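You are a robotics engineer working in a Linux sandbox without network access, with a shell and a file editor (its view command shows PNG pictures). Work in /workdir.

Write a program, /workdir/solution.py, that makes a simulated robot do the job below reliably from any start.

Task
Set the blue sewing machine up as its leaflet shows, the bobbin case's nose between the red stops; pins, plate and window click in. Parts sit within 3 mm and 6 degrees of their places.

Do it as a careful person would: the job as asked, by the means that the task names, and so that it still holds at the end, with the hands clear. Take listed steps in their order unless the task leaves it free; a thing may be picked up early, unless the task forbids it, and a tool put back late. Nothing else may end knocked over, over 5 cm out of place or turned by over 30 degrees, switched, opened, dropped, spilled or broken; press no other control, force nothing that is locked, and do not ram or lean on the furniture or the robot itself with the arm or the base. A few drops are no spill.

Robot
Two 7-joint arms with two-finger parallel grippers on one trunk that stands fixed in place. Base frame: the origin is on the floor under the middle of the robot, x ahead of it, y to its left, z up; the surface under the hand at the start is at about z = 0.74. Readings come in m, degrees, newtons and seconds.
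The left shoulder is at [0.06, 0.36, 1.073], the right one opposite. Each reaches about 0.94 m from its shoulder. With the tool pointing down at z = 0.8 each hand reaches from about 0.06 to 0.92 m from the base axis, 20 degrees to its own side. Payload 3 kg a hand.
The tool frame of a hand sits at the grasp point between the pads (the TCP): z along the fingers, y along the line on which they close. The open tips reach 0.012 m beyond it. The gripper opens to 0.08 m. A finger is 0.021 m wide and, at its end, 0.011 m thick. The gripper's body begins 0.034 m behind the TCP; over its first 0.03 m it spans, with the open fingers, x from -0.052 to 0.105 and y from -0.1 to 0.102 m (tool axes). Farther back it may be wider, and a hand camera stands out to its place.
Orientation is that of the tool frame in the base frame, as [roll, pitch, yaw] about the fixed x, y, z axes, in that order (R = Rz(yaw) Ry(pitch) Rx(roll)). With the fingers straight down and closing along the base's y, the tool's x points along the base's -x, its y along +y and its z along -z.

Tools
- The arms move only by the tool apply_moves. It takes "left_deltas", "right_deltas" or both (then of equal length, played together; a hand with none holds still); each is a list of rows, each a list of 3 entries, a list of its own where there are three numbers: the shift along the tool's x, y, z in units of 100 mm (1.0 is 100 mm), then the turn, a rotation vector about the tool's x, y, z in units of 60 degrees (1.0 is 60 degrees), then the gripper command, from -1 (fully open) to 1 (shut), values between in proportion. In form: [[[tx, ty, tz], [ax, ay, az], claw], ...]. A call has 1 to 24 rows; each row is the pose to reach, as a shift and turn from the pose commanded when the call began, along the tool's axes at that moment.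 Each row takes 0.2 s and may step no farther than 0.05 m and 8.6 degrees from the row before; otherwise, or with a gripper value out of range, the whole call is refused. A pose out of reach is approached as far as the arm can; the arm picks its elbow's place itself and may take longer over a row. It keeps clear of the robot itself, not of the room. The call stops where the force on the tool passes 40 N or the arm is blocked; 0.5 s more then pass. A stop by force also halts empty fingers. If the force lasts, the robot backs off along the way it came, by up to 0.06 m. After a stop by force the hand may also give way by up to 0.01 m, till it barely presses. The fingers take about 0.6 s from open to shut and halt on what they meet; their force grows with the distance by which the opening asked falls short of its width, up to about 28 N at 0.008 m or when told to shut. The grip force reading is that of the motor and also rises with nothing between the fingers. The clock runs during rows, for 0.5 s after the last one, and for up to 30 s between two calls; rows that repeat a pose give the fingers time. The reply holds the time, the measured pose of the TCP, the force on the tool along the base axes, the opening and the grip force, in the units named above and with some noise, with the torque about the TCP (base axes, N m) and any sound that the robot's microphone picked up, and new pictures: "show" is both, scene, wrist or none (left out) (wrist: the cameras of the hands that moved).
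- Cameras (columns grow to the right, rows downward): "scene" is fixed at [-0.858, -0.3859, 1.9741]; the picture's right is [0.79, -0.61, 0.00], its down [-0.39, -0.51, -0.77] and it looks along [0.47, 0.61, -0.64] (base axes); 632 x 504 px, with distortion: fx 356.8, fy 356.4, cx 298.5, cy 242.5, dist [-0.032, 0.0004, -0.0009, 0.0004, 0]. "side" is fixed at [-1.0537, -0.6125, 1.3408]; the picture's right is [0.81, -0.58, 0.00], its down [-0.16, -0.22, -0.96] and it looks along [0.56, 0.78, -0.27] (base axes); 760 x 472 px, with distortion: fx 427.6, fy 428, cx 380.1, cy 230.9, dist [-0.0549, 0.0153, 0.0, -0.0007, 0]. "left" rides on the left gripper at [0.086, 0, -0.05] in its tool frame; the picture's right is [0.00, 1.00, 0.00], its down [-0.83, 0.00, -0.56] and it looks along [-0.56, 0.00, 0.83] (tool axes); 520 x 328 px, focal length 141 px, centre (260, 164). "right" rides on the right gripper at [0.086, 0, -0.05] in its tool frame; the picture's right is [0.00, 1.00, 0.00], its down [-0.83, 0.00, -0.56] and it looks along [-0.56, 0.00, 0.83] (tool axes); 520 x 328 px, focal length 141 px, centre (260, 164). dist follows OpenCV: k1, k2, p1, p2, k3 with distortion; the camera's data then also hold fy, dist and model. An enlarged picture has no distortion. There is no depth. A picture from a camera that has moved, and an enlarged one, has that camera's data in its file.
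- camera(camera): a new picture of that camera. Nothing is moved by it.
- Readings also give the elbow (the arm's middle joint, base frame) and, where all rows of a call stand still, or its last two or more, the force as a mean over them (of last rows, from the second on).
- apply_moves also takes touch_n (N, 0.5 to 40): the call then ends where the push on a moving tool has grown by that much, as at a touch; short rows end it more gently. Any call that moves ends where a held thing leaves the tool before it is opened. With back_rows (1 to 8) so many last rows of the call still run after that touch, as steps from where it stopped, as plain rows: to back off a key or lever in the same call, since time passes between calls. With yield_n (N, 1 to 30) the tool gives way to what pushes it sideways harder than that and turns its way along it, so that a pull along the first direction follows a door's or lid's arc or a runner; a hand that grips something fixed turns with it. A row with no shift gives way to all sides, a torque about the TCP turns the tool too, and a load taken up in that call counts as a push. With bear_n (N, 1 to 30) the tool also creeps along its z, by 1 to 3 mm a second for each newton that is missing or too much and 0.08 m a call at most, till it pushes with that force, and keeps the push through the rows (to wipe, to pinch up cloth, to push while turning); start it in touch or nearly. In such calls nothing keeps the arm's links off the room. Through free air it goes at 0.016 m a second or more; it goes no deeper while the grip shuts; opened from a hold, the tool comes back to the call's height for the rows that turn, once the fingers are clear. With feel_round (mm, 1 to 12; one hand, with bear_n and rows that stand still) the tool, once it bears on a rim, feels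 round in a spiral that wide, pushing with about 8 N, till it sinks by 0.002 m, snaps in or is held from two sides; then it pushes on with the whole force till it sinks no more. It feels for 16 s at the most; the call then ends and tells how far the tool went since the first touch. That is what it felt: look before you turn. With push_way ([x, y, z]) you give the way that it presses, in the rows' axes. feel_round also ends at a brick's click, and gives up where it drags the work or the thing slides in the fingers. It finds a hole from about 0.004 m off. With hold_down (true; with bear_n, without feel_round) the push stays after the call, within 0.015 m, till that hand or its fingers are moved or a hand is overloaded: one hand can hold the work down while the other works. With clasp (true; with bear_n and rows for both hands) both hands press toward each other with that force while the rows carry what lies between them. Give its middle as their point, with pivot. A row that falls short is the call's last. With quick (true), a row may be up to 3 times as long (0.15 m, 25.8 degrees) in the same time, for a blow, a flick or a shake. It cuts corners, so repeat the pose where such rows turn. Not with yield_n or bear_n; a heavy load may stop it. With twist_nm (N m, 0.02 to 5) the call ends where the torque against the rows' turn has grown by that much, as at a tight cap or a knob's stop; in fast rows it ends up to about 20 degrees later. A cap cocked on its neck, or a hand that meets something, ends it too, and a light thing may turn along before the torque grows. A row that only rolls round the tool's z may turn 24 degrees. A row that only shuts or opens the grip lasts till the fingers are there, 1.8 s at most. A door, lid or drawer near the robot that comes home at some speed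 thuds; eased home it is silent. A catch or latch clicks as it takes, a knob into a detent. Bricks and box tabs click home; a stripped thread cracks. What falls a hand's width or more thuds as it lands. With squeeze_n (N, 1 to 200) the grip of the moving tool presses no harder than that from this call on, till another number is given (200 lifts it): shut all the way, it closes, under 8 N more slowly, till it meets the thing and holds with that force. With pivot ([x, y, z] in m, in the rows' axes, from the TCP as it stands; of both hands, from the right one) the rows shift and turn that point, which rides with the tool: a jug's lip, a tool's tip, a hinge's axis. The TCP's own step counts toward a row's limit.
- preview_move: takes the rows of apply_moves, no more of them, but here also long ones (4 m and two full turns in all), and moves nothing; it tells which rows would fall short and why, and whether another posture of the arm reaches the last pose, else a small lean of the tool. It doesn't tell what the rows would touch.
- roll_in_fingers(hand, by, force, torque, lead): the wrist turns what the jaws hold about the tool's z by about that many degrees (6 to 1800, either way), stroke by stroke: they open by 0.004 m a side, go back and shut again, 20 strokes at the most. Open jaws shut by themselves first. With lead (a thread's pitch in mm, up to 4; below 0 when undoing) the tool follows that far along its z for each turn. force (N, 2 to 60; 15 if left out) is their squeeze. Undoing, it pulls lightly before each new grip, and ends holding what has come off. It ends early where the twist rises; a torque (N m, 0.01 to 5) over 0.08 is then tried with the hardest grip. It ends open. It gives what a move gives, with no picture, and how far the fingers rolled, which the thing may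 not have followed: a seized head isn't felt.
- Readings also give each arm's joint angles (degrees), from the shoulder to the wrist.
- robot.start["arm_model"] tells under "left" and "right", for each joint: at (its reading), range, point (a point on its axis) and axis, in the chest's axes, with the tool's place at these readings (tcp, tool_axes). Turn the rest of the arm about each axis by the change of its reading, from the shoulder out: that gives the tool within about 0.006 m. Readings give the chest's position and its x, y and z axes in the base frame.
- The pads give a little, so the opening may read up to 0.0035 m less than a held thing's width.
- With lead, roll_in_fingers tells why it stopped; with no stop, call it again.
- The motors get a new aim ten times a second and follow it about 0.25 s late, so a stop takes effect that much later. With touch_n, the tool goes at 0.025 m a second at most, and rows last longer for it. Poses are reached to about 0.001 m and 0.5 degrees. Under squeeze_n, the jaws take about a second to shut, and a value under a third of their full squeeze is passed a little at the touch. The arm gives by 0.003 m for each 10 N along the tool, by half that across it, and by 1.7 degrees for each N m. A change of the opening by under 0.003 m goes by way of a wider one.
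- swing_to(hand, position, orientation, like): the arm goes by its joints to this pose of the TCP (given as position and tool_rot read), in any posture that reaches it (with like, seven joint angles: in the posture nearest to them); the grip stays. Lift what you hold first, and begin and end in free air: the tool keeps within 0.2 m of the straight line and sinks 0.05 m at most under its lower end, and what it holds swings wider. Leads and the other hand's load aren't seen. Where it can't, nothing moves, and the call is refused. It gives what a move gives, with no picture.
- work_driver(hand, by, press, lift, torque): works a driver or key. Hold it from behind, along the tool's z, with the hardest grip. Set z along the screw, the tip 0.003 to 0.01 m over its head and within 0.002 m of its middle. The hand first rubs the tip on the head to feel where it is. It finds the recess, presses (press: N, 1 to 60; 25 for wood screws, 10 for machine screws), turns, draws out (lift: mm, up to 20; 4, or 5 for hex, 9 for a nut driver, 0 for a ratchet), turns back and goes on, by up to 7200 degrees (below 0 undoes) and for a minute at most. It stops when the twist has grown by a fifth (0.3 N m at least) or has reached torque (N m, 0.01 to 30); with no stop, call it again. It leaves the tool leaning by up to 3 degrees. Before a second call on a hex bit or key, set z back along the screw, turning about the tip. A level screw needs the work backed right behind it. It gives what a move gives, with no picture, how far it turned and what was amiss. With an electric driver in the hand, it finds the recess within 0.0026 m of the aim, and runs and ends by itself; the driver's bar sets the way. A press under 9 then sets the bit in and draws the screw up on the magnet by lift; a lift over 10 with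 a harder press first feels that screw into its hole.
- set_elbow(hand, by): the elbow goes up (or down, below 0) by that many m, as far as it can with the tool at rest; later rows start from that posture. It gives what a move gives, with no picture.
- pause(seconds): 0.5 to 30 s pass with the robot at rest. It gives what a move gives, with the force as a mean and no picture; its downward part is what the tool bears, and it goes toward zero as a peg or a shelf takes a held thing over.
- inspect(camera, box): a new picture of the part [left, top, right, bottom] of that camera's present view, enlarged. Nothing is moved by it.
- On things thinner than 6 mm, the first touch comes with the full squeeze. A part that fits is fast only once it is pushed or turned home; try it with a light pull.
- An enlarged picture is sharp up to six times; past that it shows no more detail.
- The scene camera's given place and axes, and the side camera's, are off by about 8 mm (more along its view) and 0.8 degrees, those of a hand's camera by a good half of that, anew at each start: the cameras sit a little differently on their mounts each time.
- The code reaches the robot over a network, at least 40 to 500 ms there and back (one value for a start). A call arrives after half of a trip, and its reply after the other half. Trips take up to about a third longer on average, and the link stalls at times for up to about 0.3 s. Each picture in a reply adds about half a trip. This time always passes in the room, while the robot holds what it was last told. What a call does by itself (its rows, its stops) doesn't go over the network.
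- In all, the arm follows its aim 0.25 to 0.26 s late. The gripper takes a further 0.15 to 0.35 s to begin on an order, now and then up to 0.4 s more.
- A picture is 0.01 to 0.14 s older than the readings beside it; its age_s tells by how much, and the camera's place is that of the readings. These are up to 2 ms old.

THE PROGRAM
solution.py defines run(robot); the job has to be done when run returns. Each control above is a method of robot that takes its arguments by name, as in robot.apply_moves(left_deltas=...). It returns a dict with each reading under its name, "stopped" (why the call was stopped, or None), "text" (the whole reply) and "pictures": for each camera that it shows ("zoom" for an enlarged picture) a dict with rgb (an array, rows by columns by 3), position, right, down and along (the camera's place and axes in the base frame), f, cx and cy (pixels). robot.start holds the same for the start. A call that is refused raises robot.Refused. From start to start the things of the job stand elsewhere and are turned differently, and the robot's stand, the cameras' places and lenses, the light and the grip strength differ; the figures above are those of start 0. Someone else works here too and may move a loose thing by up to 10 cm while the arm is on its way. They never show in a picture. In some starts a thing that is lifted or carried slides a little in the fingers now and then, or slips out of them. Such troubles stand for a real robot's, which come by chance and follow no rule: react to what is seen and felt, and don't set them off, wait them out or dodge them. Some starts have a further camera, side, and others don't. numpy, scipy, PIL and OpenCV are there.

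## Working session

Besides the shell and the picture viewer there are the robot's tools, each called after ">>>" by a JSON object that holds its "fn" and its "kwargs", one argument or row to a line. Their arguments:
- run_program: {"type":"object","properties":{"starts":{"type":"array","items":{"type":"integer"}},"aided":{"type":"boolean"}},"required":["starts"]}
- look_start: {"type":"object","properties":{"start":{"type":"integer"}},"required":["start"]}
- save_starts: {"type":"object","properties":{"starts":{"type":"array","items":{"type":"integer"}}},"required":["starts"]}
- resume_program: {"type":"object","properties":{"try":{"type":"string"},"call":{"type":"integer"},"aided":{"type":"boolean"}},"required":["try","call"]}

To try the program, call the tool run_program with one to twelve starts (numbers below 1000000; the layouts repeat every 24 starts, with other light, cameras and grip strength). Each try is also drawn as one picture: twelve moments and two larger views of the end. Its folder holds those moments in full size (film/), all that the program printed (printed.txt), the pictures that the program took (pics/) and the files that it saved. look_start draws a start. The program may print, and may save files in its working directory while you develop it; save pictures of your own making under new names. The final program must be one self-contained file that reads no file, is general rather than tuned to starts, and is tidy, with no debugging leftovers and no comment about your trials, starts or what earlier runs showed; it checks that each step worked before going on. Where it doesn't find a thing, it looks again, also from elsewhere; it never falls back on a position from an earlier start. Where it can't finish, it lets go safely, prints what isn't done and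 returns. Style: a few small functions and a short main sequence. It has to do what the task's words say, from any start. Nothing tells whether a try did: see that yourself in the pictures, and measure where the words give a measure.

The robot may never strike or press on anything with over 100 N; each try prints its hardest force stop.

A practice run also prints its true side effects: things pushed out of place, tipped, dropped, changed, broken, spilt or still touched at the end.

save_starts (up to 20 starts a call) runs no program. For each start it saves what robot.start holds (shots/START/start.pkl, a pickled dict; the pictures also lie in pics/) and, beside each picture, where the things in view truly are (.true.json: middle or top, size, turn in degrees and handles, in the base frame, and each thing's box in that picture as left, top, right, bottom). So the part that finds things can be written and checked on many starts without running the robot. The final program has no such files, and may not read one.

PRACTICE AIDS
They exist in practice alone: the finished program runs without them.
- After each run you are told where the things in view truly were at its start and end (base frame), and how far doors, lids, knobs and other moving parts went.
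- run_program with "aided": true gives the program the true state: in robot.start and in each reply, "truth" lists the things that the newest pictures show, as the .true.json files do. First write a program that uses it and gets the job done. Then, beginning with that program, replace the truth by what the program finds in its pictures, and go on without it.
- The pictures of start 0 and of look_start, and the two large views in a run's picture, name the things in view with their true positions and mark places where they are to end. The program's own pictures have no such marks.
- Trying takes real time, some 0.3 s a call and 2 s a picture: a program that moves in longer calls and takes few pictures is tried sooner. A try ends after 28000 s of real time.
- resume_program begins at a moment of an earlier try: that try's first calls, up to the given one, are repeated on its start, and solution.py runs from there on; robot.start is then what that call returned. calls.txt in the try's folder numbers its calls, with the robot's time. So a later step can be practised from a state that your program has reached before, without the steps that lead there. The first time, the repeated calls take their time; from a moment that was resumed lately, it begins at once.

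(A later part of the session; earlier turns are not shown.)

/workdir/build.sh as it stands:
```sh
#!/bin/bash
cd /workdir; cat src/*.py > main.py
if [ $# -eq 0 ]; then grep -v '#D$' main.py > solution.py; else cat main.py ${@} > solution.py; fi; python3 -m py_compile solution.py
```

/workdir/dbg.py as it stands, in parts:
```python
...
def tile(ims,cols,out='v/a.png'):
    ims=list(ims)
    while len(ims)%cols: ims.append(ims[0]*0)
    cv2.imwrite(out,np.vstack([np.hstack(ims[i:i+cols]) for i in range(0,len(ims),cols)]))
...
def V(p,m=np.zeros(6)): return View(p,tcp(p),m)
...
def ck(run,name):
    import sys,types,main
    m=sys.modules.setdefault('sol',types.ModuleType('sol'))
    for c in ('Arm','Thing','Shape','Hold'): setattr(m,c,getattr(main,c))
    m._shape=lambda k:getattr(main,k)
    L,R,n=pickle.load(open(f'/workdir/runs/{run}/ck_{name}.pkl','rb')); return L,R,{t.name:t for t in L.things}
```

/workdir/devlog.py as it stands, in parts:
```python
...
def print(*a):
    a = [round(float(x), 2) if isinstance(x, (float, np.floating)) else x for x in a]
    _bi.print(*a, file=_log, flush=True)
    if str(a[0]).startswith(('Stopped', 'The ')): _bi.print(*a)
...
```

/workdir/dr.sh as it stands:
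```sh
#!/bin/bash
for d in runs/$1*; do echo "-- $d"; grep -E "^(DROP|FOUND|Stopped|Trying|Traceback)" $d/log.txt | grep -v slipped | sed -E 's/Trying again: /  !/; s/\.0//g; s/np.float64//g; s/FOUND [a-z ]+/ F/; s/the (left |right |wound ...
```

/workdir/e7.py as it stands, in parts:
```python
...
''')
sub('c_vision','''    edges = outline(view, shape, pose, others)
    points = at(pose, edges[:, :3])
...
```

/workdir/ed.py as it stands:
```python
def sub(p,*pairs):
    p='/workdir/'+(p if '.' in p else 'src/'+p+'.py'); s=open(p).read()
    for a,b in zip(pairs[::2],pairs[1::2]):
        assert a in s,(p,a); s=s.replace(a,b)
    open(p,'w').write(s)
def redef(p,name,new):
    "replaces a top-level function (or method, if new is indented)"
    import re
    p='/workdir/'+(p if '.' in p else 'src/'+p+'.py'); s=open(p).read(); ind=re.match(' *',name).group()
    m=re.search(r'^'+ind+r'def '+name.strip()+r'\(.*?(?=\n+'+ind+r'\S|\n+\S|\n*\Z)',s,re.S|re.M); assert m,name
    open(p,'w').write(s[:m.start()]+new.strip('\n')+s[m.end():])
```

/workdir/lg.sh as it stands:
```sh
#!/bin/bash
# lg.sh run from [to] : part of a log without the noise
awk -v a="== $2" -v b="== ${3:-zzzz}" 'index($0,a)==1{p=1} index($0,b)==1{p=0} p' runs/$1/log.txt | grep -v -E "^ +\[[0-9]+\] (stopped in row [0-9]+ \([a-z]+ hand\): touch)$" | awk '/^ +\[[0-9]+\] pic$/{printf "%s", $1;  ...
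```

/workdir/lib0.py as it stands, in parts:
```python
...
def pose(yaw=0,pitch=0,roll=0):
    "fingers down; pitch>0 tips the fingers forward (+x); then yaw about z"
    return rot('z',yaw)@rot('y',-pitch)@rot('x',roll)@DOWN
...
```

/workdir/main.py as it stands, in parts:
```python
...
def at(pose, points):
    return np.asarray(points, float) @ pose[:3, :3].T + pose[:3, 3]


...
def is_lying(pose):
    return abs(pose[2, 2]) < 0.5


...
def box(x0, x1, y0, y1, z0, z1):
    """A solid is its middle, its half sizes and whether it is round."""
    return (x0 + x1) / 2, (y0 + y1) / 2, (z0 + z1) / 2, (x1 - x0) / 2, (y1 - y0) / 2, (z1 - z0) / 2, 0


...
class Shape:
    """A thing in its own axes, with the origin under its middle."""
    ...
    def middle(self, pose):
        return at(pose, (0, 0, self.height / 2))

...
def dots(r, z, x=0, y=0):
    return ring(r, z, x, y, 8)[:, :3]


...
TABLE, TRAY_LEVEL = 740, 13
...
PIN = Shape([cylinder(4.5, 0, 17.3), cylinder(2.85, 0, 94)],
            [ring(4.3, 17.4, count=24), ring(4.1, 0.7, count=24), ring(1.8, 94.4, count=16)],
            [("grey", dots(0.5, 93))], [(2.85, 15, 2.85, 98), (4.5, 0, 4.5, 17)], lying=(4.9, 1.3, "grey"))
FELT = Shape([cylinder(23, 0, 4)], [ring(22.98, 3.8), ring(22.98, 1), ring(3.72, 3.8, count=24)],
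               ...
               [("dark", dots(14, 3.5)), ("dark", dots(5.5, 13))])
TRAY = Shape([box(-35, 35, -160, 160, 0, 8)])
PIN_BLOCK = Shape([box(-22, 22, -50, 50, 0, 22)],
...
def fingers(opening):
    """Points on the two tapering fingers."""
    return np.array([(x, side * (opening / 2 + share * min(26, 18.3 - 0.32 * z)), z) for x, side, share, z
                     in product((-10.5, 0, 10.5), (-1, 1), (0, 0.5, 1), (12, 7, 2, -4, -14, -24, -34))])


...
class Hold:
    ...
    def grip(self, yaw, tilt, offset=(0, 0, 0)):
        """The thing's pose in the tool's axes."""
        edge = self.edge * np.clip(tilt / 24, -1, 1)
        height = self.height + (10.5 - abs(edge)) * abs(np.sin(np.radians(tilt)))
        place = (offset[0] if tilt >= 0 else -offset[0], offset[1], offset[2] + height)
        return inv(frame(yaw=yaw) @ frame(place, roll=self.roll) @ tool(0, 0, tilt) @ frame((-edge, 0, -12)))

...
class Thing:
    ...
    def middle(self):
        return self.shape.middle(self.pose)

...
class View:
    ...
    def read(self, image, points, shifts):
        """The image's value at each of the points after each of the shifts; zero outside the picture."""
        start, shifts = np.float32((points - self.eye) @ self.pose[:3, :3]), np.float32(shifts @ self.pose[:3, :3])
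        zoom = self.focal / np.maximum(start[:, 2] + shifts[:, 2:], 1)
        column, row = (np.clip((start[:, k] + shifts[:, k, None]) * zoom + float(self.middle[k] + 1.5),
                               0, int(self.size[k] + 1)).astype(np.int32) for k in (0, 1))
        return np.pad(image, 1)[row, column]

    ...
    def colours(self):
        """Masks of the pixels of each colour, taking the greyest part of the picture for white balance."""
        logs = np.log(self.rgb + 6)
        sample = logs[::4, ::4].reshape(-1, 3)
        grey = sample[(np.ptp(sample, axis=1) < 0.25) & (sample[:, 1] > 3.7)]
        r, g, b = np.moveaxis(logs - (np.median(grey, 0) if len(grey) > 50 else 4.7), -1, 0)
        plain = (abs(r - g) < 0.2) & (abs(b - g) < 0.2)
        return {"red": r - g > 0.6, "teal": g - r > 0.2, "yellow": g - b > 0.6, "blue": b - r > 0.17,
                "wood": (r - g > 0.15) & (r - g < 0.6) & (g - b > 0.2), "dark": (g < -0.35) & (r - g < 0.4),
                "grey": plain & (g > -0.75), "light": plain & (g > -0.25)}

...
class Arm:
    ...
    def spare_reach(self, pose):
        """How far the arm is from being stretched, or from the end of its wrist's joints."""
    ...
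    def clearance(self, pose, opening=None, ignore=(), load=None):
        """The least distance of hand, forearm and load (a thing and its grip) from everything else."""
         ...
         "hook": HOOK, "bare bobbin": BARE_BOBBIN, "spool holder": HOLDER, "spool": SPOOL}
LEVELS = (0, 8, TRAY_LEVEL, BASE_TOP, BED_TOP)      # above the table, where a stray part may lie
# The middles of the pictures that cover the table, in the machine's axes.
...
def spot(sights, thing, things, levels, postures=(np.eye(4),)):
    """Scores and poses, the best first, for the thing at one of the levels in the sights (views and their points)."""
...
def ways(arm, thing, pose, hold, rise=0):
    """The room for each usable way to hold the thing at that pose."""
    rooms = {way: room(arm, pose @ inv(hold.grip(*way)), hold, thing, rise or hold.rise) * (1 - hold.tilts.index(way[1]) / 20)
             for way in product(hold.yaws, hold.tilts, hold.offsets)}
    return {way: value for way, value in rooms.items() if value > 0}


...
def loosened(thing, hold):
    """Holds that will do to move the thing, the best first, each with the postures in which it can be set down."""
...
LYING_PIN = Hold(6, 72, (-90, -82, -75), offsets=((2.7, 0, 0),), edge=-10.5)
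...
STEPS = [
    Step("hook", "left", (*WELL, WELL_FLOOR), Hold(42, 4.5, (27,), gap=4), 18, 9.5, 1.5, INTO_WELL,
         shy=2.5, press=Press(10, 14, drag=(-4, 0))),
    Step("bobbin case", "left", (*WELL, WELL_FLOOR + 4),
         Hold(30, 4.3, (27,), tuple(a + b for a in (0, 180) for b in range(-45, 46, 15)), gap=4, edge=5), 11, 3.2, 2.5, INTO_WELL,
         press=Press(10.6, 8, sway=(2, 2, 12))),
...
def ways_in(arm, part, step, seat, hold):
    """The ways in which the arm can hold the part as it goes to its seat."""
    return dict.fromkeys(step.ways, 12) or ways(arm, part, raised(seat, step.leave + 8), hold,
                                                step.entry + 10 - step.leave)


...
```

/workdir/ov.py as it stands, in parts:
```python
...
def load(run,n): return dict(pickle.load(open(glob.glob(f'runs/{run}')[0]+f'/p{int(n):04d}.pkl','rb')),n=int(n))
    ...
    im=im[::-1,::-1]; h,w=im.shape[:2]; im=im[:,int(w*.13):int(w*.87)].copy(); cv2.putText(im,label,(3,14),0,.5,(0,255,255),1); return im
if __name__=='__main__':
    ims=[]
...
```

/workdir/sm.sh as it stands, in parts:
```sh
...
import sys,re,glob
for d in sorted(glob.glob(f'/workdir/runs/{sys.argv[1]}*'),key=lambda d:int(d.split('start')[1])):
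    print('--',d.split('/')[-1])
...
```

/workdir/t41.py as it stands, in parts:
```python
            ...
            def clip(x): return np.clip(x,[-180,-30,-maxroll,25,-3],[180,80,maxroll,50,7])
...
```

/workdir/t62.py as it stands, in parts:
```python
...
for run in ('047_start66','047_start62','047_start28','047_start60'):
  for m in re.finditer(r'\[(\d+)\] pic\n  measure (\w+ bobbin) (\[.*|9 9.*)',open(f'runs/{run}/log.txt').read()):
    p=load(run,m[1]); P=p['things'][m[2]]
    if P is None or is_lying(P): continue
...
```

```bash
cd /workdir && N=9 W=170 ./dr.sh 056
```

```text
-- runs/056_start0
DROP right pin [ -6. 370.  74.]
 FNone TRUE [([65, 330, 9], 93), ([183, 247, 53], 0)]
Stopped: the right pin was not found
DROP left pin [-54. 201. 262.]
 F([-9, 281, 4], 91) TRUE [([65, 330, 9], 93), ([-9, 282, 4], 91)]
  !neither hand can get at 
 F([-9, 281, 4], 91) TRUE [([65, 330, 9], 93), ([-9, 282, 4], 91)]
  !neither hand can get at 
 F([-9, 281, 4], 91) TRUE [([65, 330, 9], 93), ([-9, 282, 4], 91)]
  !neither hand can get at 
 F([-9, 281, 4], 91) TRUE [([65, 330, 9], 93), ([-9, 282, 4], 91)]
  !neither hand can get at 
Stopped: the left pin could not be fitted
DROP left felt [-15. 276. 254.]
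 F([22, 306, 15], 0) TRUE [([40, 361, 17], 173), ([21, 306, 15], 0)]
  !the right felt is not where it should be.
 F([40, 361, 15], 0) TRUE [([40, 361, 17], 173), ([21, 306, 15], 0), ([53, 20, 242], 0)]
DROP right felt [ -3.  67. 288.]
 FNone TRUE [([-15, 96, 59], 163), ([53, 20, 242], 0)]
Stopped: the right felt was not found
DROP cone [-151.  210.   25.]
 F([-142, 229, 48], 0) TRUE [([-142, 228, 48], 0)]
  !the spool holder is not where it should be.
 F([-80, 221, 6], 0) TRUE [([-79, 220, 6], 0)]
DROP spool holder [-80. 221.  39.]
 F([-79, 221, 6], 0) TRUE [([-79, 220, 6], 0)]
-- runs/056_start2
DROP right pin [-15. 366.  92.]
 FNone TRUE [([65, 329, 53], 0), ([161, 228, 53], 0)]
Stopped: the right pin was not found
DROP left pin [ 14. 327.  78.]
 F([22, 292, 12], 91) TRUE [([65, 329, 53], 0), ([24, 291, 9], 90)]
  !neither hand can get at 
 F([22, 292, 12], 91) TRUE [([65, 329, 53], 0), ([24, 291, 9], 90)]
  !neither hand can get at 
 F([23, 292, 12], 91) TRUE [([65, 329, 53], 0), ([24, 291, 9], 90)]
  !neither hand can get at 
 F([23, 292, 12], 91) TRUE [([65, 329, 53], 0), ([24, 291, 9], 90)]
  !neither hand can get at 
Stopped: the left pin could not be fitted
DROP left felt [-98. 260.  27.]
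 F([-35, 327, 2], 0) TRUE [([-35, 327, 2], 0), ([37, 326, 15], 0)]
DROP spool [ 53. -58. 338.]
 F([-8, 18, 100], 0) TRUE [([-8, 18, 100], 0)]
DROP cone [-106.  340.   38.]
 F([-102, 473, 48], 0) TRUE [([-102, 473, 48], 0)]
  !the cone does not sit right.
 F([54, 21, 292], 0) TRUE [([54, 21, 292], 0)]
  !the bare bobbin is not where it should be.
 F([-76, 473, 6], 0) TRUE [([-75, 473, 6], 0)]
DROP bare bobbin [-75. 473.  41.]
 F([-75, 472, 6], 0) TRUE [([-75, 472, 6], 0)]
 F([-45, 206, 6], 0) TRUE [([-45, 206, 6], 0)]
DROP spool holder [-37. 233. 212.]
 F([-36, 235, 6], 0) TRUE [([-36, 234, 6], 0)]
-- runs/056_start3
DROP right pin [-52. 376. 109.]
 FNone TRUE [([-33, 390, 14], 86), ([153, 231, 53], 0)]
Stopped: the right pin was not found
DROP left pin [-51. 377. 109.]
 F([-59, 375, 4], 91) TRUE [([-33, 390, 14], 86), ([-60, 375, 4], 91)]
  !neither hand can get at 
 F([-59, 375, 4], 91) TRUE [([-33, 390, 14], 86), ([-60, 375, 4], 91)]
  !neither hand can get at 
 F([-60, 375, 4], 91) TRUE [([-33, 390, 14], 86), ([-60, 375, 4], 91)]
  !neither hand can get at 
 F([-59, 375, 4], 91) TRUE [([-33, 390, 14], 86), ([-60, 375, 4], 91)]
  !neither hand can get at 
Stopped: the left pin could not be fitted
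DROP left felt [-13. 359.  55.]
 F([6, 383, 15], 0) TRUE [([6, 383, 12], 12), ([-18, 341, 11], 157)]
  !the fingers met something above 
 F([7, 384, 10], 0) TRUE [([6, 383, 12], 12), ([-18, 341, 10], 158)]
  !the right felt is not where it should be.
 F([-16, 341, 2], 0) TRUE [([6, 383, 12], 12), ([-18, 341, 10], 158), ([-71, 290, 2], 0), ([52, 21, 242], 0)]
  !the fingers missed 
 F([-19, 324, 9], 0) TRUE [([6, 383, 12], 12), ([-19, 323, 6], 170), ([-71, 290, 2], 0), ([52, 21, 242], 0)]
DROP right felt [-33. 304.  90.]
 F([-25, 311, 2], 0) TRUE [([52, 21, 242], 0), ([-25, 311, 5], 172)]
  !the fingers met something above 
 F([-24, 311, 2], 0) TRUE [([52, 21, 242], 0), ([-25, 311, 5], 172)]
  !the fingers met something above 
 F([-25, 311, 7], 0) TRUE [([52, 21, 242], 0), ([-25, 311, 5], 172)]
Stopped: the right felt could not be fitted
DROP spool [ 20. 221.  41.]
 F([22, 222, 28], 0) TRUE [([21, 222, 28], 0)]
DROP cone [ 10. 210.  24.]
 F([35, 267, 48], 0) TRUE [([34, 267, 48], 0)]
  !the bare bobbin is not where it should be.
 F([-50, 400, 6], 0) TRUE [([-51, 400, 6], 0)]
  !the bare bobbin is not where it should be.
 F([-50, 401, 6], 0) TRUE [([-51, 400, 6], 0)]
  !the bare bobbin is not where it should be.
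 F([-50, 400, 6], 0) TRUE [([-51, 400, 6], 0)]
  !the bare bobbin is not where it should be.
Stopped: the bare bobbin could not be fitted
DROP spool holder [157. 413.  39.]
 F([157, 412, 6], 0) TRUE [([157, 412, 6], 0)]
```

```bash
cd /workdir && cat > t75.py <<'E'
from dbg import *
for run in ('056_start0','056_start2','056_start3'):
    L,R,T=ck(run,'leftfelt'); pin=T['left pin']; st=STEPS[7]; seat=pin.seat
    M=inv(T['machine'].pose)
    print(run, at(M,pin.middle).round(), pin.pose[:3,2].round(2))
    there=ways_in(R,pin,st,seat,LYING_PIN); print(' there',[(k[:2],round(v,1)) for k,v in sorted(there.items(),key=lambda i:-i[1])[:4]])
    for hold,_ in loosened(pin,LYING_PIN):
      for arm in L,R:
        w=ways(arm,pin,pin.pose,hold)
        print('  ',arm.side,hold.tilts[:3],[(k[:2],round(v,1)) for k,v in sorted(w.items(),key=lambda i:-i[1])[:3]])
    for yaw in range(0,360,90):
        h=pin.pose@inv(LYING_PIN.grip(yaw,-90,(2.7,0,0))); print('   ',yaw,h[:3,2].round(2),(at(h,fingers(16))[:,2].min()-TABLE).round(1),round(R.clearance(h,16,[pin]),1),round(R.spare_reach(h)),round(L.spare_reach(h)))
E
python3 t75.py; python3 - <<'E'
from ov import *
import re
for run in ('056_start0','056_start2','056_start3'):
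    t=open(f'runs/{run}/log.txt').read(); i=t.index('DROP right pin'); print(t[i:i+900].replace('\n',' | ')[:700]); print()
E
```

```text
056_start0 [ -9. 281.   4.] [-0.15  0.99 -0.02]
 there [((120, -75), np.float64(10.8)), ((135, -75), np.float64(10.8)), ((270, -75), np.float64(10.8)), ((285, -75), np.float64(10.8))]
   left (-90, -82, -75) []
   right (-90, -82, -75) []
   left (70, -70, 110) []
   right (70, -70, 110) []
    0 [-0.    0.02  1.  ] -40.0 -279.7 -131 -63
    90 [0.99 0.15 0.  ] -30.7 -102.5 -114 -154
    180 [ 0.   -0.02 -1.  ] 0.6 -2.4 -16 154
    270 [-0.99 -0.15 -0.  ] -30.7 -105.0 -234 -134
056_start2 [ 23. 291.  12.] [-0.89  0.45 -0.02]
 there [((120, -75), np.float64(10.8)), ((135, -75), np.float64(10.8)), ((270, -75), np.float64(10.8)), ((285, -75), np.float64(10.8))]
   left (-90, -82, -75) []
   right (-90, -82, -75) []
   left (70, -70, 110) []
   right (70, -70, 110) []
    0 [-0.02  0.01  1.  ] -32.0 -273.6 -145 -72
    90 [0.45 0.89 0.  ] -22.7 -94.5 -106 48
    180 [ 0.02 -0.01 -1.  ] 8.6 -1.0 40 140
    270 [-0.45 -0.89 -0.  ] -22.7 -97.0 -256 23
056_start3 [-59. 375.   4.] [-0.31  0.95 -0.02]
 there [((120, -75), np.float64(10.8)), ((135, -75), np.float64(10.8)), ((285, -75), np.float64(10.8)), ((270, -75), np.float64(9.6))]
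   left (-90, -82, -75) []
   right (-90, -82, -75) []
   left (70, -70, 110) []
   right (70, -70, 110) []
    0 [-0.01  0.02  1.  ] -40.0 -279.7 -177 -20
    90 [0.95 0.31 0.  ] -30.7 -102.5 -86 -192
    180 [ 0.01 -0.02 -1.  ] 0.6 -8.0 -6 157
    270 [-0.95 -0.31 -0.  ] -30.7 -105.0 -289 -49
DROP right pin [ -6. 370.  74.] |    [74] pic | Trying again: the right pin slipped out of the fingers. |    [81] pic | spot right pin |    [84] pic | spot right pin 0.44[ 59. 332.  17.]L 0.41[ 65. 329.  12.]L |    [87] pic | spot right pin 0.41[ 18. 586.  12.]L 0.41[ 16. 584.  17.]L |    [90] pic | spot right pin |    [93] pic | spot right pin 0.42[-28.  95.  22.]L |    [96] pic | spot right pin 0.44[222. 269.   4.]L 0.42[ 70. 329.   4.]L 0.40[  7. 166.  22.]L |    [99] pic | spot right pin |    [104] pic | spot right pin |    [109] pic | spot right pin 0.43[ 45. 586.   4.]L 0.40[ 62. 539.  17.]L |    [114] pic | spot right pin |    [117] pic | spot right pin 0.45[231. 222.   4.]L |    [120

DROP right pin [-15. 366.  92.] |    [75] pic | Trying again: the right pin slipped out of the fingers. |    [83] pic | spot right pin 0.43[ 66. 505.  22.]L 0.41[ 75. 510.   4.]L |    [86] pic | spot right pin |    [89] pic | spot right pin |    [92] pic | spot right pin 0.43[-50. 116.  76.]L |    [95] pic | spot right pin |    [98] pic | spot right pin 0.41[ 12. 165.  22.]L |    [101] pic | spot right pin 0.47[281. 176.   4.]L 0.41[230. 445.   4.]L |    [106] pic | spot right pin 0.48[-38. 125.  22.]L |    [111] pic | spot right pin |    [116] pic | spot right pin |    [119] pic | spot right pin 0.48[-19.  95.  22.]L 0.48[-19. 133.  22.]L |    [122] pic | spot right pin 0.59[228. 240.   4.]

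DROP right pin [-52. 376. 109.] |    [75] pic | Trying again: the right pin slipped out of the fingers. |    [83] pic | spot right pin 0.52[-40. 406.   4.]L 0.40[-30. 392.   4.]L |    [86] pic |   measure right pin 9 9 9 9 0.62 |    [89] pic | spot right pin 0.45[-41. 406.   4.]L |    [92] pic | spot right pin 0.53[-39. 403.   4.]L 0.49[-28. 388.   4.]L 0.40[ -9. 543.  12.]L |    [95] pic | spot right pin |    [98] pic | spot right pin |    [101] pic | spot right pin |    [104] pic | spot right pin |    [107] pic | spot right pin 0.41[ 76. 702.   4.]L |    [112] pic | spot right pin 0.45[-38. 128.  22.]L |    [115] pic | spot right pin |    [118] pic | spot right pin 0.52[-19.  97.  22.]L 0.
```

```bash
cd /workdir && cat > t73.py <<'E'
from ov import *
ims=[]
for run,n in (('056_start0',84),('056_start2',83),('056_start3',83),('056_start3',86)):
    p=load(run,n); v=V(p,p['mount']); ims.append(cv2.resize(np.clip(v.rgb*1.3,0,255).astype(np.uint8)[::-1,::-1,::-1],(780,492)))
tile(ims,2)
E
python3 t73.py; grep -n "pic" runs/056_start2/log.txt | sed -n 22,24p; W=150 ./lg.sh 056_start2 "left pin" "left felt" | head -30
```

```text
63:   [83] pic
65:   [86] pic
67:   [89] pic
== left pin: call 146, clock 238, cpu 90
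  left way (120, 40, (0, 0, 0)) 11.2 (120, 40, (0, 0, 0)) 11.2
[149]  measure left pin [-0.97  1.5   0.  ] 0.0 0.83
  width 4.8
DROP left pin [ 14. 327.  78.]
[159]Trying again: the left pin slipped out of the fingers.
[166]spot left pin 0.77[ 24. 292.  12.]L 0.67[ 21. 293.  17.]L 0.47[ 24. 285.  17.]L
[169]  measure left pin [-1.25  0.2   0.  ] 0.0 0.71
FOUND left pin ([22.0, 292.0, 12.0], 91) TRUE [([65.0, 329.0, 53.0], 0), ([24.0, 291.0, 9.0], 90)]
Trying again: neither hand can get at the left pin.
[174]spot left pin 0.81[ 25. 291.  12.]L 0.70[ 22. 292.  17.]L 0.42[ -4. 165.  22.]L
[177]  measure left pin [-2.38  0.46  0.  ] 0.0 0.72
FOUND left pin ([22.0, 292.0, 12.0], 91) TRUE [([65.0, 329.0, 53.0], 0), ([24.0, 291.0, 9.0], 90)]
Trying again: neither hand can get at the left pin.
[182]spot left pin 0.79[ 24. 291.  12.]L 0.69[ 22. 292.  17.]L
[185]  measure left pin [-1.35  0.64  0.  ] 0.0 0.72
FOUND left pin ([23.0, 292.0, 12.0], 91) TRUE [([65.0, 329.0, 53.0], 0), ([24.0, 291.0, 9.0], 90)]
Trying again: neither hand can get at the left pin.
[191]spot left pin 0.76[ 24. 291.  12.]L 0.69[ 22. 292.  17.]L 0.41[ -4. 165.  22.]L
[194]  measure left pin [-1.56  0.36  0.  ] 0.0 0.7
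FOUND left pin ([23.0, 292.0, 12.0], 91) TRUE [([65.0, 329.0, 53.0], 0), ([24.0, 291.0, 9.0], 90)]
Trying again: neither hand can get at the left pin.
[199]spot left pin 0.76[ 24. 291.  12.]L 0.68[ 22. 292.  17.]L
[202]  measure left pin [-1.44  0.27  0.  ] 0.0 0.71
FOUND left pin ([23.0, 291.0, 12.0], 91) TRUE [([65.0, 329.0, 53.0], 0), ([24.0, 291.0, 9.0], 90)]
Stopped: the left pin could not be fitted
```

View /workdir/v/a.png

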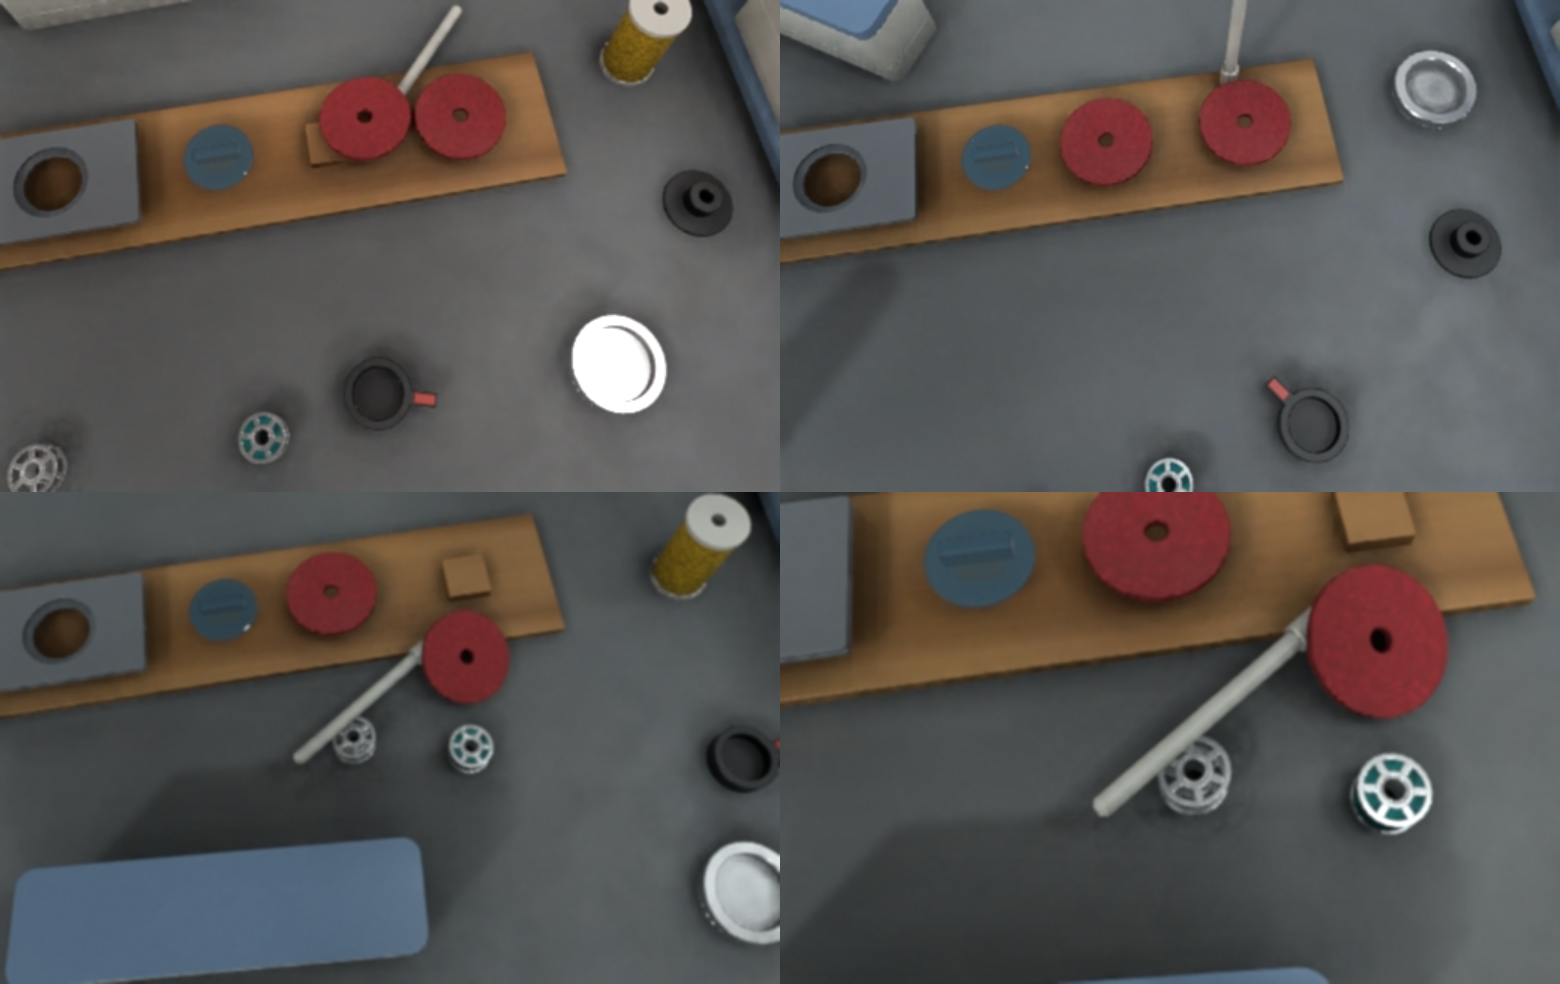

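```bash
cd /workdir && cat > t76.py <<'E'
from ov import *
import re,sys,time
from multiprocessing import Pool
main.print=lambda *a:None
def cases(runs):
    for run in runs:
        t=open(f'runs/{run}/log.txt').read()
        for m in re.finditer(r'DROP (\w+ pin).*?FOUND.*?TRUE (.*?)\n',t,re.S):
            ns=[int(n) for n in re.findall(r'\[(\d+)\] pic\nspot',m[0])]
            yield run,m[1],ns,m[2]
def one(c):
    run,name,ns,true=c; L,R,T=ck(run,name.replace(' ','')); out=f'{run} {name} {true}'
    for n in ns[:int(sys.argv[2])]:
        p=load(run,n); v=V(p,p['mount'])
        for t in L.things: t.pose=p['things'][t.name]
        if 'tray' in T: T['tray'].shape=TRAY
        M=inv(T['machine'].pose)
        ray=v.pose[:3,:3]@np.r_[(v.size/2-v.middle)/v.focal,1]; point=v.eye+ray*(TABLE-v.eye[2])/ray[2]
        t0=time.time(); f=spot([(v,point)],T[name],L.things,LEVELS,PIN.postures)
        out+=f'\n   {n} {time.time()-t0:.0f}s '+' '.join(f"{s:.2f}{at(M,PIN.middle(q)).round().astype(int).tolist()}{'L'*int(is_lying(q))}" for s,q in f[:4])
    return out
if __name__=='__main__':
    with Pool(2) as P:
        for r in P.imap(one,list(cases([d[5:] for d in sorted(glob.glob(f'runs/{sys.argv[1]}*'))]))): print(r)
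E
cat > e8.py <<'E'
from ed import *
sub('b_shapes','TRAY = Shape([box(-35, 35, -160, 160, 0, 8)])','TRAY = Shape([box(-35, 35, -160, 160, 0, 6), *(box(-11, 11, y - 11, y + 11, 0, TRAY_LEVEL) for y in (-115, -45, 10))])',
 '''[("grey", dots(0.5, 93))], [(2.85, 15, 2.85, 98), (4.5, 0, 4.5, 17)], lying=(4.9, 1.3, "grey"))''','''[("grey", dots(0.5, 93))], [(2.85, 15, 2.85, 98), (4.5, 0, 4.5, 17)], lying=(4.9, 1.3, "pale"))''')
sub('c_vision','''"grey": plain & (g > -0.75), "light": plain & (g > -0.25)}''','''"grey": plain & (g > -0.75), "light": plain & (g > -0.25),
                "pale": plain & (b - cv2.GaussianBlur(b, (0, 0), 12) > 0.05)}''')
sub('e_find','LEVELS = (0, 8,','LEVELS = (0, 6,')
E
python3 e8.py; ./build.sh devlog.py; OMP_NUM_THREADS=1 python3 t76.py 056 8
```

```text
056_start0 right pin [([65.0, 330.0, 9.0], 93), ([183.0, 247.0, 53.0], 0)]
   81 6s 
   84 6s 
   87 4s 
   90 6s 
   93 5s 0.52[-28, 115, 22]L
   96 5s 
   99 4s 
   104 5s 
056_start0 left pin [([65.0, 330.0, 9.0], 93), ([-9.0, 282.0, 4.0], 91)]
   176 6s 0.69[-9, 281, 4]L
056_start2 right pin [([65.0, 329.0, 53.0], 0), ([161.0, 228.0, 53.0], 0)]
   83 6s 
   86 4s 
   89 6s 
   92 4s 0.61[-28, 113, 22]L
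   95 4s 
   98 4s 
   101 4s 
   106 4s 
056_start2 left pin [([65.0, 329.0, 53.0], 0), ([24.0, 291.0, 9.0], 90)]
   166 4s 0.77[24, 291, 10]L 0.71[59, 330, 65] 0.71[64, 330, 53] 0.58[20, 294, 53]
056_start3 right pin [([-33.0, 390.0, 14.0], 86), ([153.0, 231.0, 53.0], 0)]
   83 4s 0.52[-40, 406, 4]L
   89 4s 
   92 4s 0.55[-25, 384, 4]L 0.52[-40, 403, 4]L
   95 5s 
   98 4s 
   101 4s 
   104 4s 
   107 4s 
056_start3 left pin [([-33.0, 390.0, 14.0], 86), ([-60.0, 375.0, 4.0], 91)]
   163 4s 0.65[-60, 374, 4]L 0.53[-40, 405, 4]L
```

```bash
cd /workdir && sed -i 's/f=spot(/f=spot2(/' t76.py && python3 - <<'E'
s=open('/workdir/t76.py').read()
s=s.replace("def cases","import inspect\nexec(inspect.getsource(spot).replace('def spot','def spot2').replace('score > 0.5','score > 0.3'),main.__dict__); spot2=main.spot2\ndef cases")
open('/workdir/t76.py','w').write(s)
E
OMP_NUM_THREADS=1 python3 t76.py 056 6 | cut -c1-130;  cat > t73.py <<'E'
from ov import *
ims=[]
for run,n in (('056_start2',86),('056_start2',89),('056_start0',81),('056_start0',87)):
    p=load(run,n); v=V(p,p['mount']); im=np.clip(v.rgb*1.3,0,255).astype(np.uint8); im[v.colours['pale']]//=np.uint8([1,1,2]); ims.append(im[::-1,::-1,::-1])
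tile(ims,2)
E
python3 t73.py
```

```text
056_start0 right pin [([65.0, 330.0, 9.0], 93), ([183.0, 247.0, 53.0], 0)]
   81 6s 0.41[83, 315, 4]L 0.41[91, 307, 4]L 0.39[71, 324, 10]L 0.38[73, 324, 4]L
   84 6s 0.41[66, 329, 10]L 0.40[93, 307, 4]L 0.39[77, 321, 4]L
   87 4s 
   90 4s 0.32[66, 328, 10]L
   93 4s 0.52[-28, 115, 22]L 0.44[-50, 116, 76]L 0.44[-50, 133, 76]L 0.41[-54, 165, 22]L
   96 4s 0.46[10, 164, 22]L 0.45[235, 371, 4]L 0.44[64, 331, 10]L 0.30[24, 262, 47]
056_start0 left pin [([65.0, 330.0, 9.0], 93), ([-9.0, 282.0, 4.0], 91)]
   176 6s 0.69[-9, 281, 4]L 0.43[7, 163, 22]L 0.42[-5, 163, 22]L 0.38[-34, 97, 22]L
056_start2 right pin [([65.0, 329.0, 53.0], 0), ([161.0, 228.0, 53.0], 0)]
   83 6s 0.33[111, 313, 4]L
   86 4s 0.32[77, 352, 4]L
   89 3s 
   92 3s 0.61[-28, 113, 22]L 0.41[-6, 163, 22]L 0.38[-28, 97, 22]L 0.37[-52, 164, 22]L
   95 4s 
   98 3s 0.42[6, 166, 22]L
056_start2 left pin [([65.0, 329.0, 53.0], 0), ([24.0, 291.0, 9.0], 90)]
   166 5s 0.77[24, 291, 10]L 0.71[59, 330, 65] 0.71[64, 330, 53] 0.58[20, 294, 53]
056_start3 right pin [([-33.0, 390.0, 14.0], 86), ([153.0, 231.0, 53.0], 0)]
   83 3s 0.52[-40, 406, 4]L 0.43[-44, 411, 4]L 0.40[-30, 392, 4]L 0.39[-19, 375, 4]L
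   89 4s 0.44[-41, 406, 4]L 0.35[-31, 393, 4]L 0.33[-19, 375, 4]L
   92 4s 0.55[-25, 384, 4]L 0.52[-40, 403, 4]L 0.44[-33, 394, 4]L 0.41[-3, 493, 53]
   95 4s 0.50[-26, 115, 22]L 0.43[-4, 164, 22]L 0.41[-50, 113, 76]L 0.37[-26, 97, 22]L
   98 3s 0.36[-3, 500, 65]
   101 3s 
056_start3 left pin [([-33.0, 390.0, 14.0], 86), ([-60.0, 375.0, 4.0], 91)]
   163 4s 0.65[-60, 374, 4]L 0.53[-40, 405, 4]L 0.43[-67, 397, 4]L 0.31[-32, 394, 4]L
```

View /workdir/v/a.png

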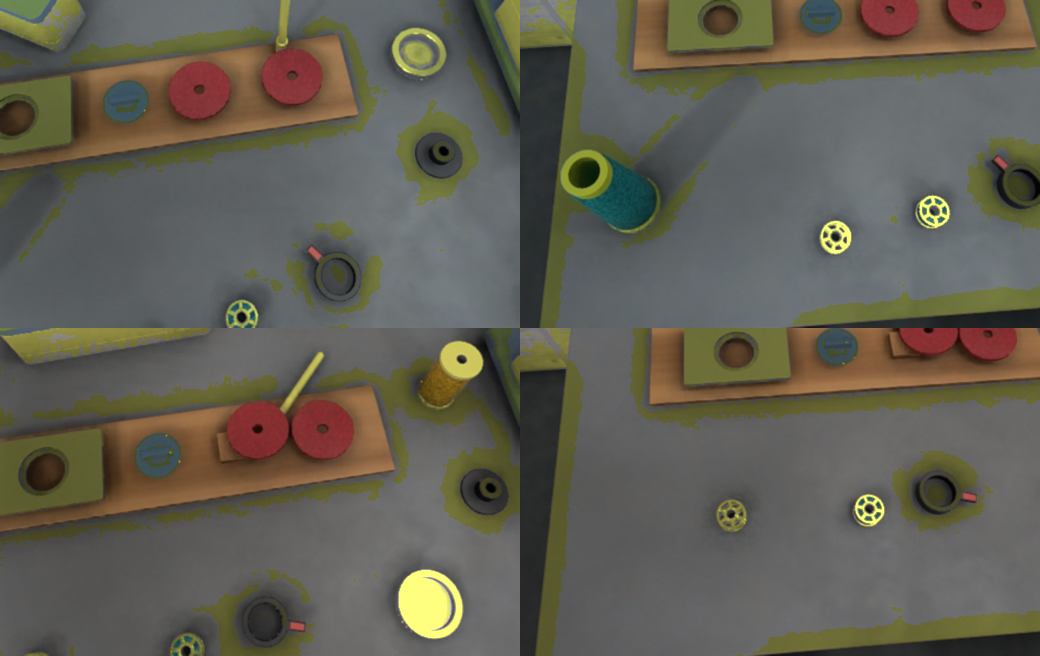

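```bash
cd /workdir && cat > e8.py <<'E'
from ed import *
sub('b_shapes','''[("grey", dots(0.5, 93))], [(2.85, 15, 2.85, 98), (4.5, 0, 4.5, 17)], lying=(4.9, 1.3, "pale"))''','''[("grey", dots(0.5, 93))], [(2.85, 15, 2.85, 58), (2.85, 53, 2.85, 98), (4.5, 0, 4.5, 17)],
            lying=(4.9, 1.3, "streak"))''')
sub('c_vision','''"pale": plain & (b - cv2.GaussianBlur(b, (0, 0), 12) > 0.05)}''','''"streak": plain & (cv2.morphologyEx(b, cv2.MORPH_TOPHAT, np.ones((21, 21))) > 0.15)}''')
E
python3 e8.py; ./build.sh devlog.py; OMP_NUM_THREADS=1 python3 t76.py 056 14 | cut -c1-130 | grep -v "s $"
```

```text
056_start0 right pin [([65.0, 330.0, 9.0], 93), ([183.0, 247.0, 53.0], 0)]
   81 2s 0.52[64, 331, 10]L 0.49[92, 307, 4]L 0.47[77, 320, 4]L 0.30[-93, 357, 60]
   84 3s 0.49[77, 320, 4]L 0.49[92, 307, 4]L 0.48[66, 329, 10]L
   90 2s 0.39[66, 328, 10]L 0.33[234, 580, 4]L
   93 3s 0.61[-50, 116, 76]L 0.54[-28, 95, 22]L 0.52[-50, 106, 76]L 0.41[-9, 165, 22]L
   96 5s 0.59[8, 164, 22]L 0.55[64, 331, 10]L 0.34[29, 262, 47]
   99 4s 0.32[156, 380, 47]
   104 6s 0.60[-38, 91, 22]L 0.58[-38, 108, 22]L 0.53[-48, 93, 76]L 0.38[-38, 126, 22]L
   109 2s 0.46[55, 539, 22]L 0.41[62, 510, 10]L 0.41[57, 495, 22]L 0.40[57, 513, 22]L
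   114 4s 0.53[217, 217, 4]L 0.35[238, 235, 4]L
   117 3s 0.32[245, 238, 4]L 0.31[247, 247, 4]L
   120 2s 0.66[-19, 97, 22]L 0.53[-19, 118, 22]L 0.44[-50, 92, 76]L 0.41[-19, 131, 22]L
   126 3s 0.42[-49, 45, 76]L 0.37[-49, 59, 76]L
056_start0 left pin [([65.0, 330.0, 9.0], 93), ([-9.0, 282.0, 4.0], 91)]
   176 7s 0.80[-9, 281, 4]L 0.59[-11, 298, 4]L 0.55[-5, 163, 22]L 0.53[7, 163, 22]L
056_start2 right pin [([65.0, 329.0, 53.0], 0), ([161.0, 228.0, 53.0], 0)]
   83 3s 0.36[111, 313, 4]L 0.36[75, 515, 10]L
   92 3s 0.60[-50, 116, 76]L 0.54[-28, 81, 22]L 0.53[-26, 163, 22]L 0.53[-28, 97, 22]L
   95 2s 0.31[17, 495, 65]
   98 4s 0.50[3, 166, 22]L
   101 4s 0.38[236, 338, 47] 0.36[255, 339, 47]
   106 5s 0.61[-38, 91, 22]L 0.54[-38, 125, 22]L 0.50[-38, 114, 22]L
   111 2s 0.39[64, 504, 22]L 0.39[68, 555, 10]L 0.35[64, 513, 22]L 0.33[89, 718, 4]L
   116 4s 0.50[11, 112, 76]L 0.31[231, 184, 47]
   119 3s 0.64[-19, 95, 22]L 0.58[-19, 116, 22]L 0.41[-50, 80, 76]L 0.40[-50, 96, 76]L
   122 4s 0.52[227, 238, 4]L 0.51[231, 219, 4]L
   132 3s 0.33[-48, 65, 76]L
056_start2 left pin [([65.0, 329.0, 53.0], 0), ([24.0, 291.0, 9.0], 90)]
   166 3s 0.84[24, 291, 10]L 0.71[64, 330, 53] 0.70[59, 330, 65] 0.60[8, 299, 10]L
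056_start3 right pin [([-33.0, 390.0, 14.0], 86), ([153.0, 231.0, 53.0], 0)]
   83 3s 0.66[-40, 406, 4]L 0.55[-32, 395, 4]L 0.54[-26, 387, 4]L 0.43[-47, 416, 4]L
   89 3s 0.58[-25, 385, 4]L 0.53[-40, 406, 4]L 0.40[-46, 414, 4]L 0.36[-31, 393, 4]L
   92 2s 0.66[-27, 387, 4]L 0.63[-40, 403, 4]L 0.61[-35, 397, 4]L 0.37[-3, 493, 53]
   95 3s 0.51[-26, 97, 22]L 0.44[-26, 86, 22]L 0.39[-4, 165, 22]L 0.34[-46, 165, 22]L
   98 2s 0.39[225, 467, 4]L 0.36[225, 444, 4]L 0.36[-3, 500, 65] 0.32[225, 457, 4]L
   104 4s 0.45[239, 330, 47] 0.32[222, 228, 4]L
   107 2s 0.47[42, 535, 22]L 0.45[47, 533, 10]L 0.40[44, 508, 22]L 0.40[49, 519, 10]L
   112 4s 0.64[-38, 93, 22]L 0.55[-38, 116, 22]L 0.38[-38, 128, 22]L
   115 4s 0.39[260, 187, 47] 0.39[258, 187, 47] 0.39[261, 200, 4]L 0.35[276, 191, 47]
   118 2s 0.68[-19, 97, 22]L 0.58[-19, 116, 22]L 0.45[-50, 111, 76]L 0.41[-50, 80, 76]L
   124 3s 0.46[230, 239, 4]L
   127 3s 0.35[-48, 61, 76]L 0.32[128, 65, 4]L
   130 3s 0.40[134, -227, 4]L
056_start3 left pin [([-33.0, 390.0, 14.0], 86), ([-60.0, 375.0, 4.0], 91)]
   163 2s 0.73[-60, 374, 4]L 0.66[-40, 405, 4]L 0.56[-66, 394, 4]L 0.48[-31, 392, 4]L
```

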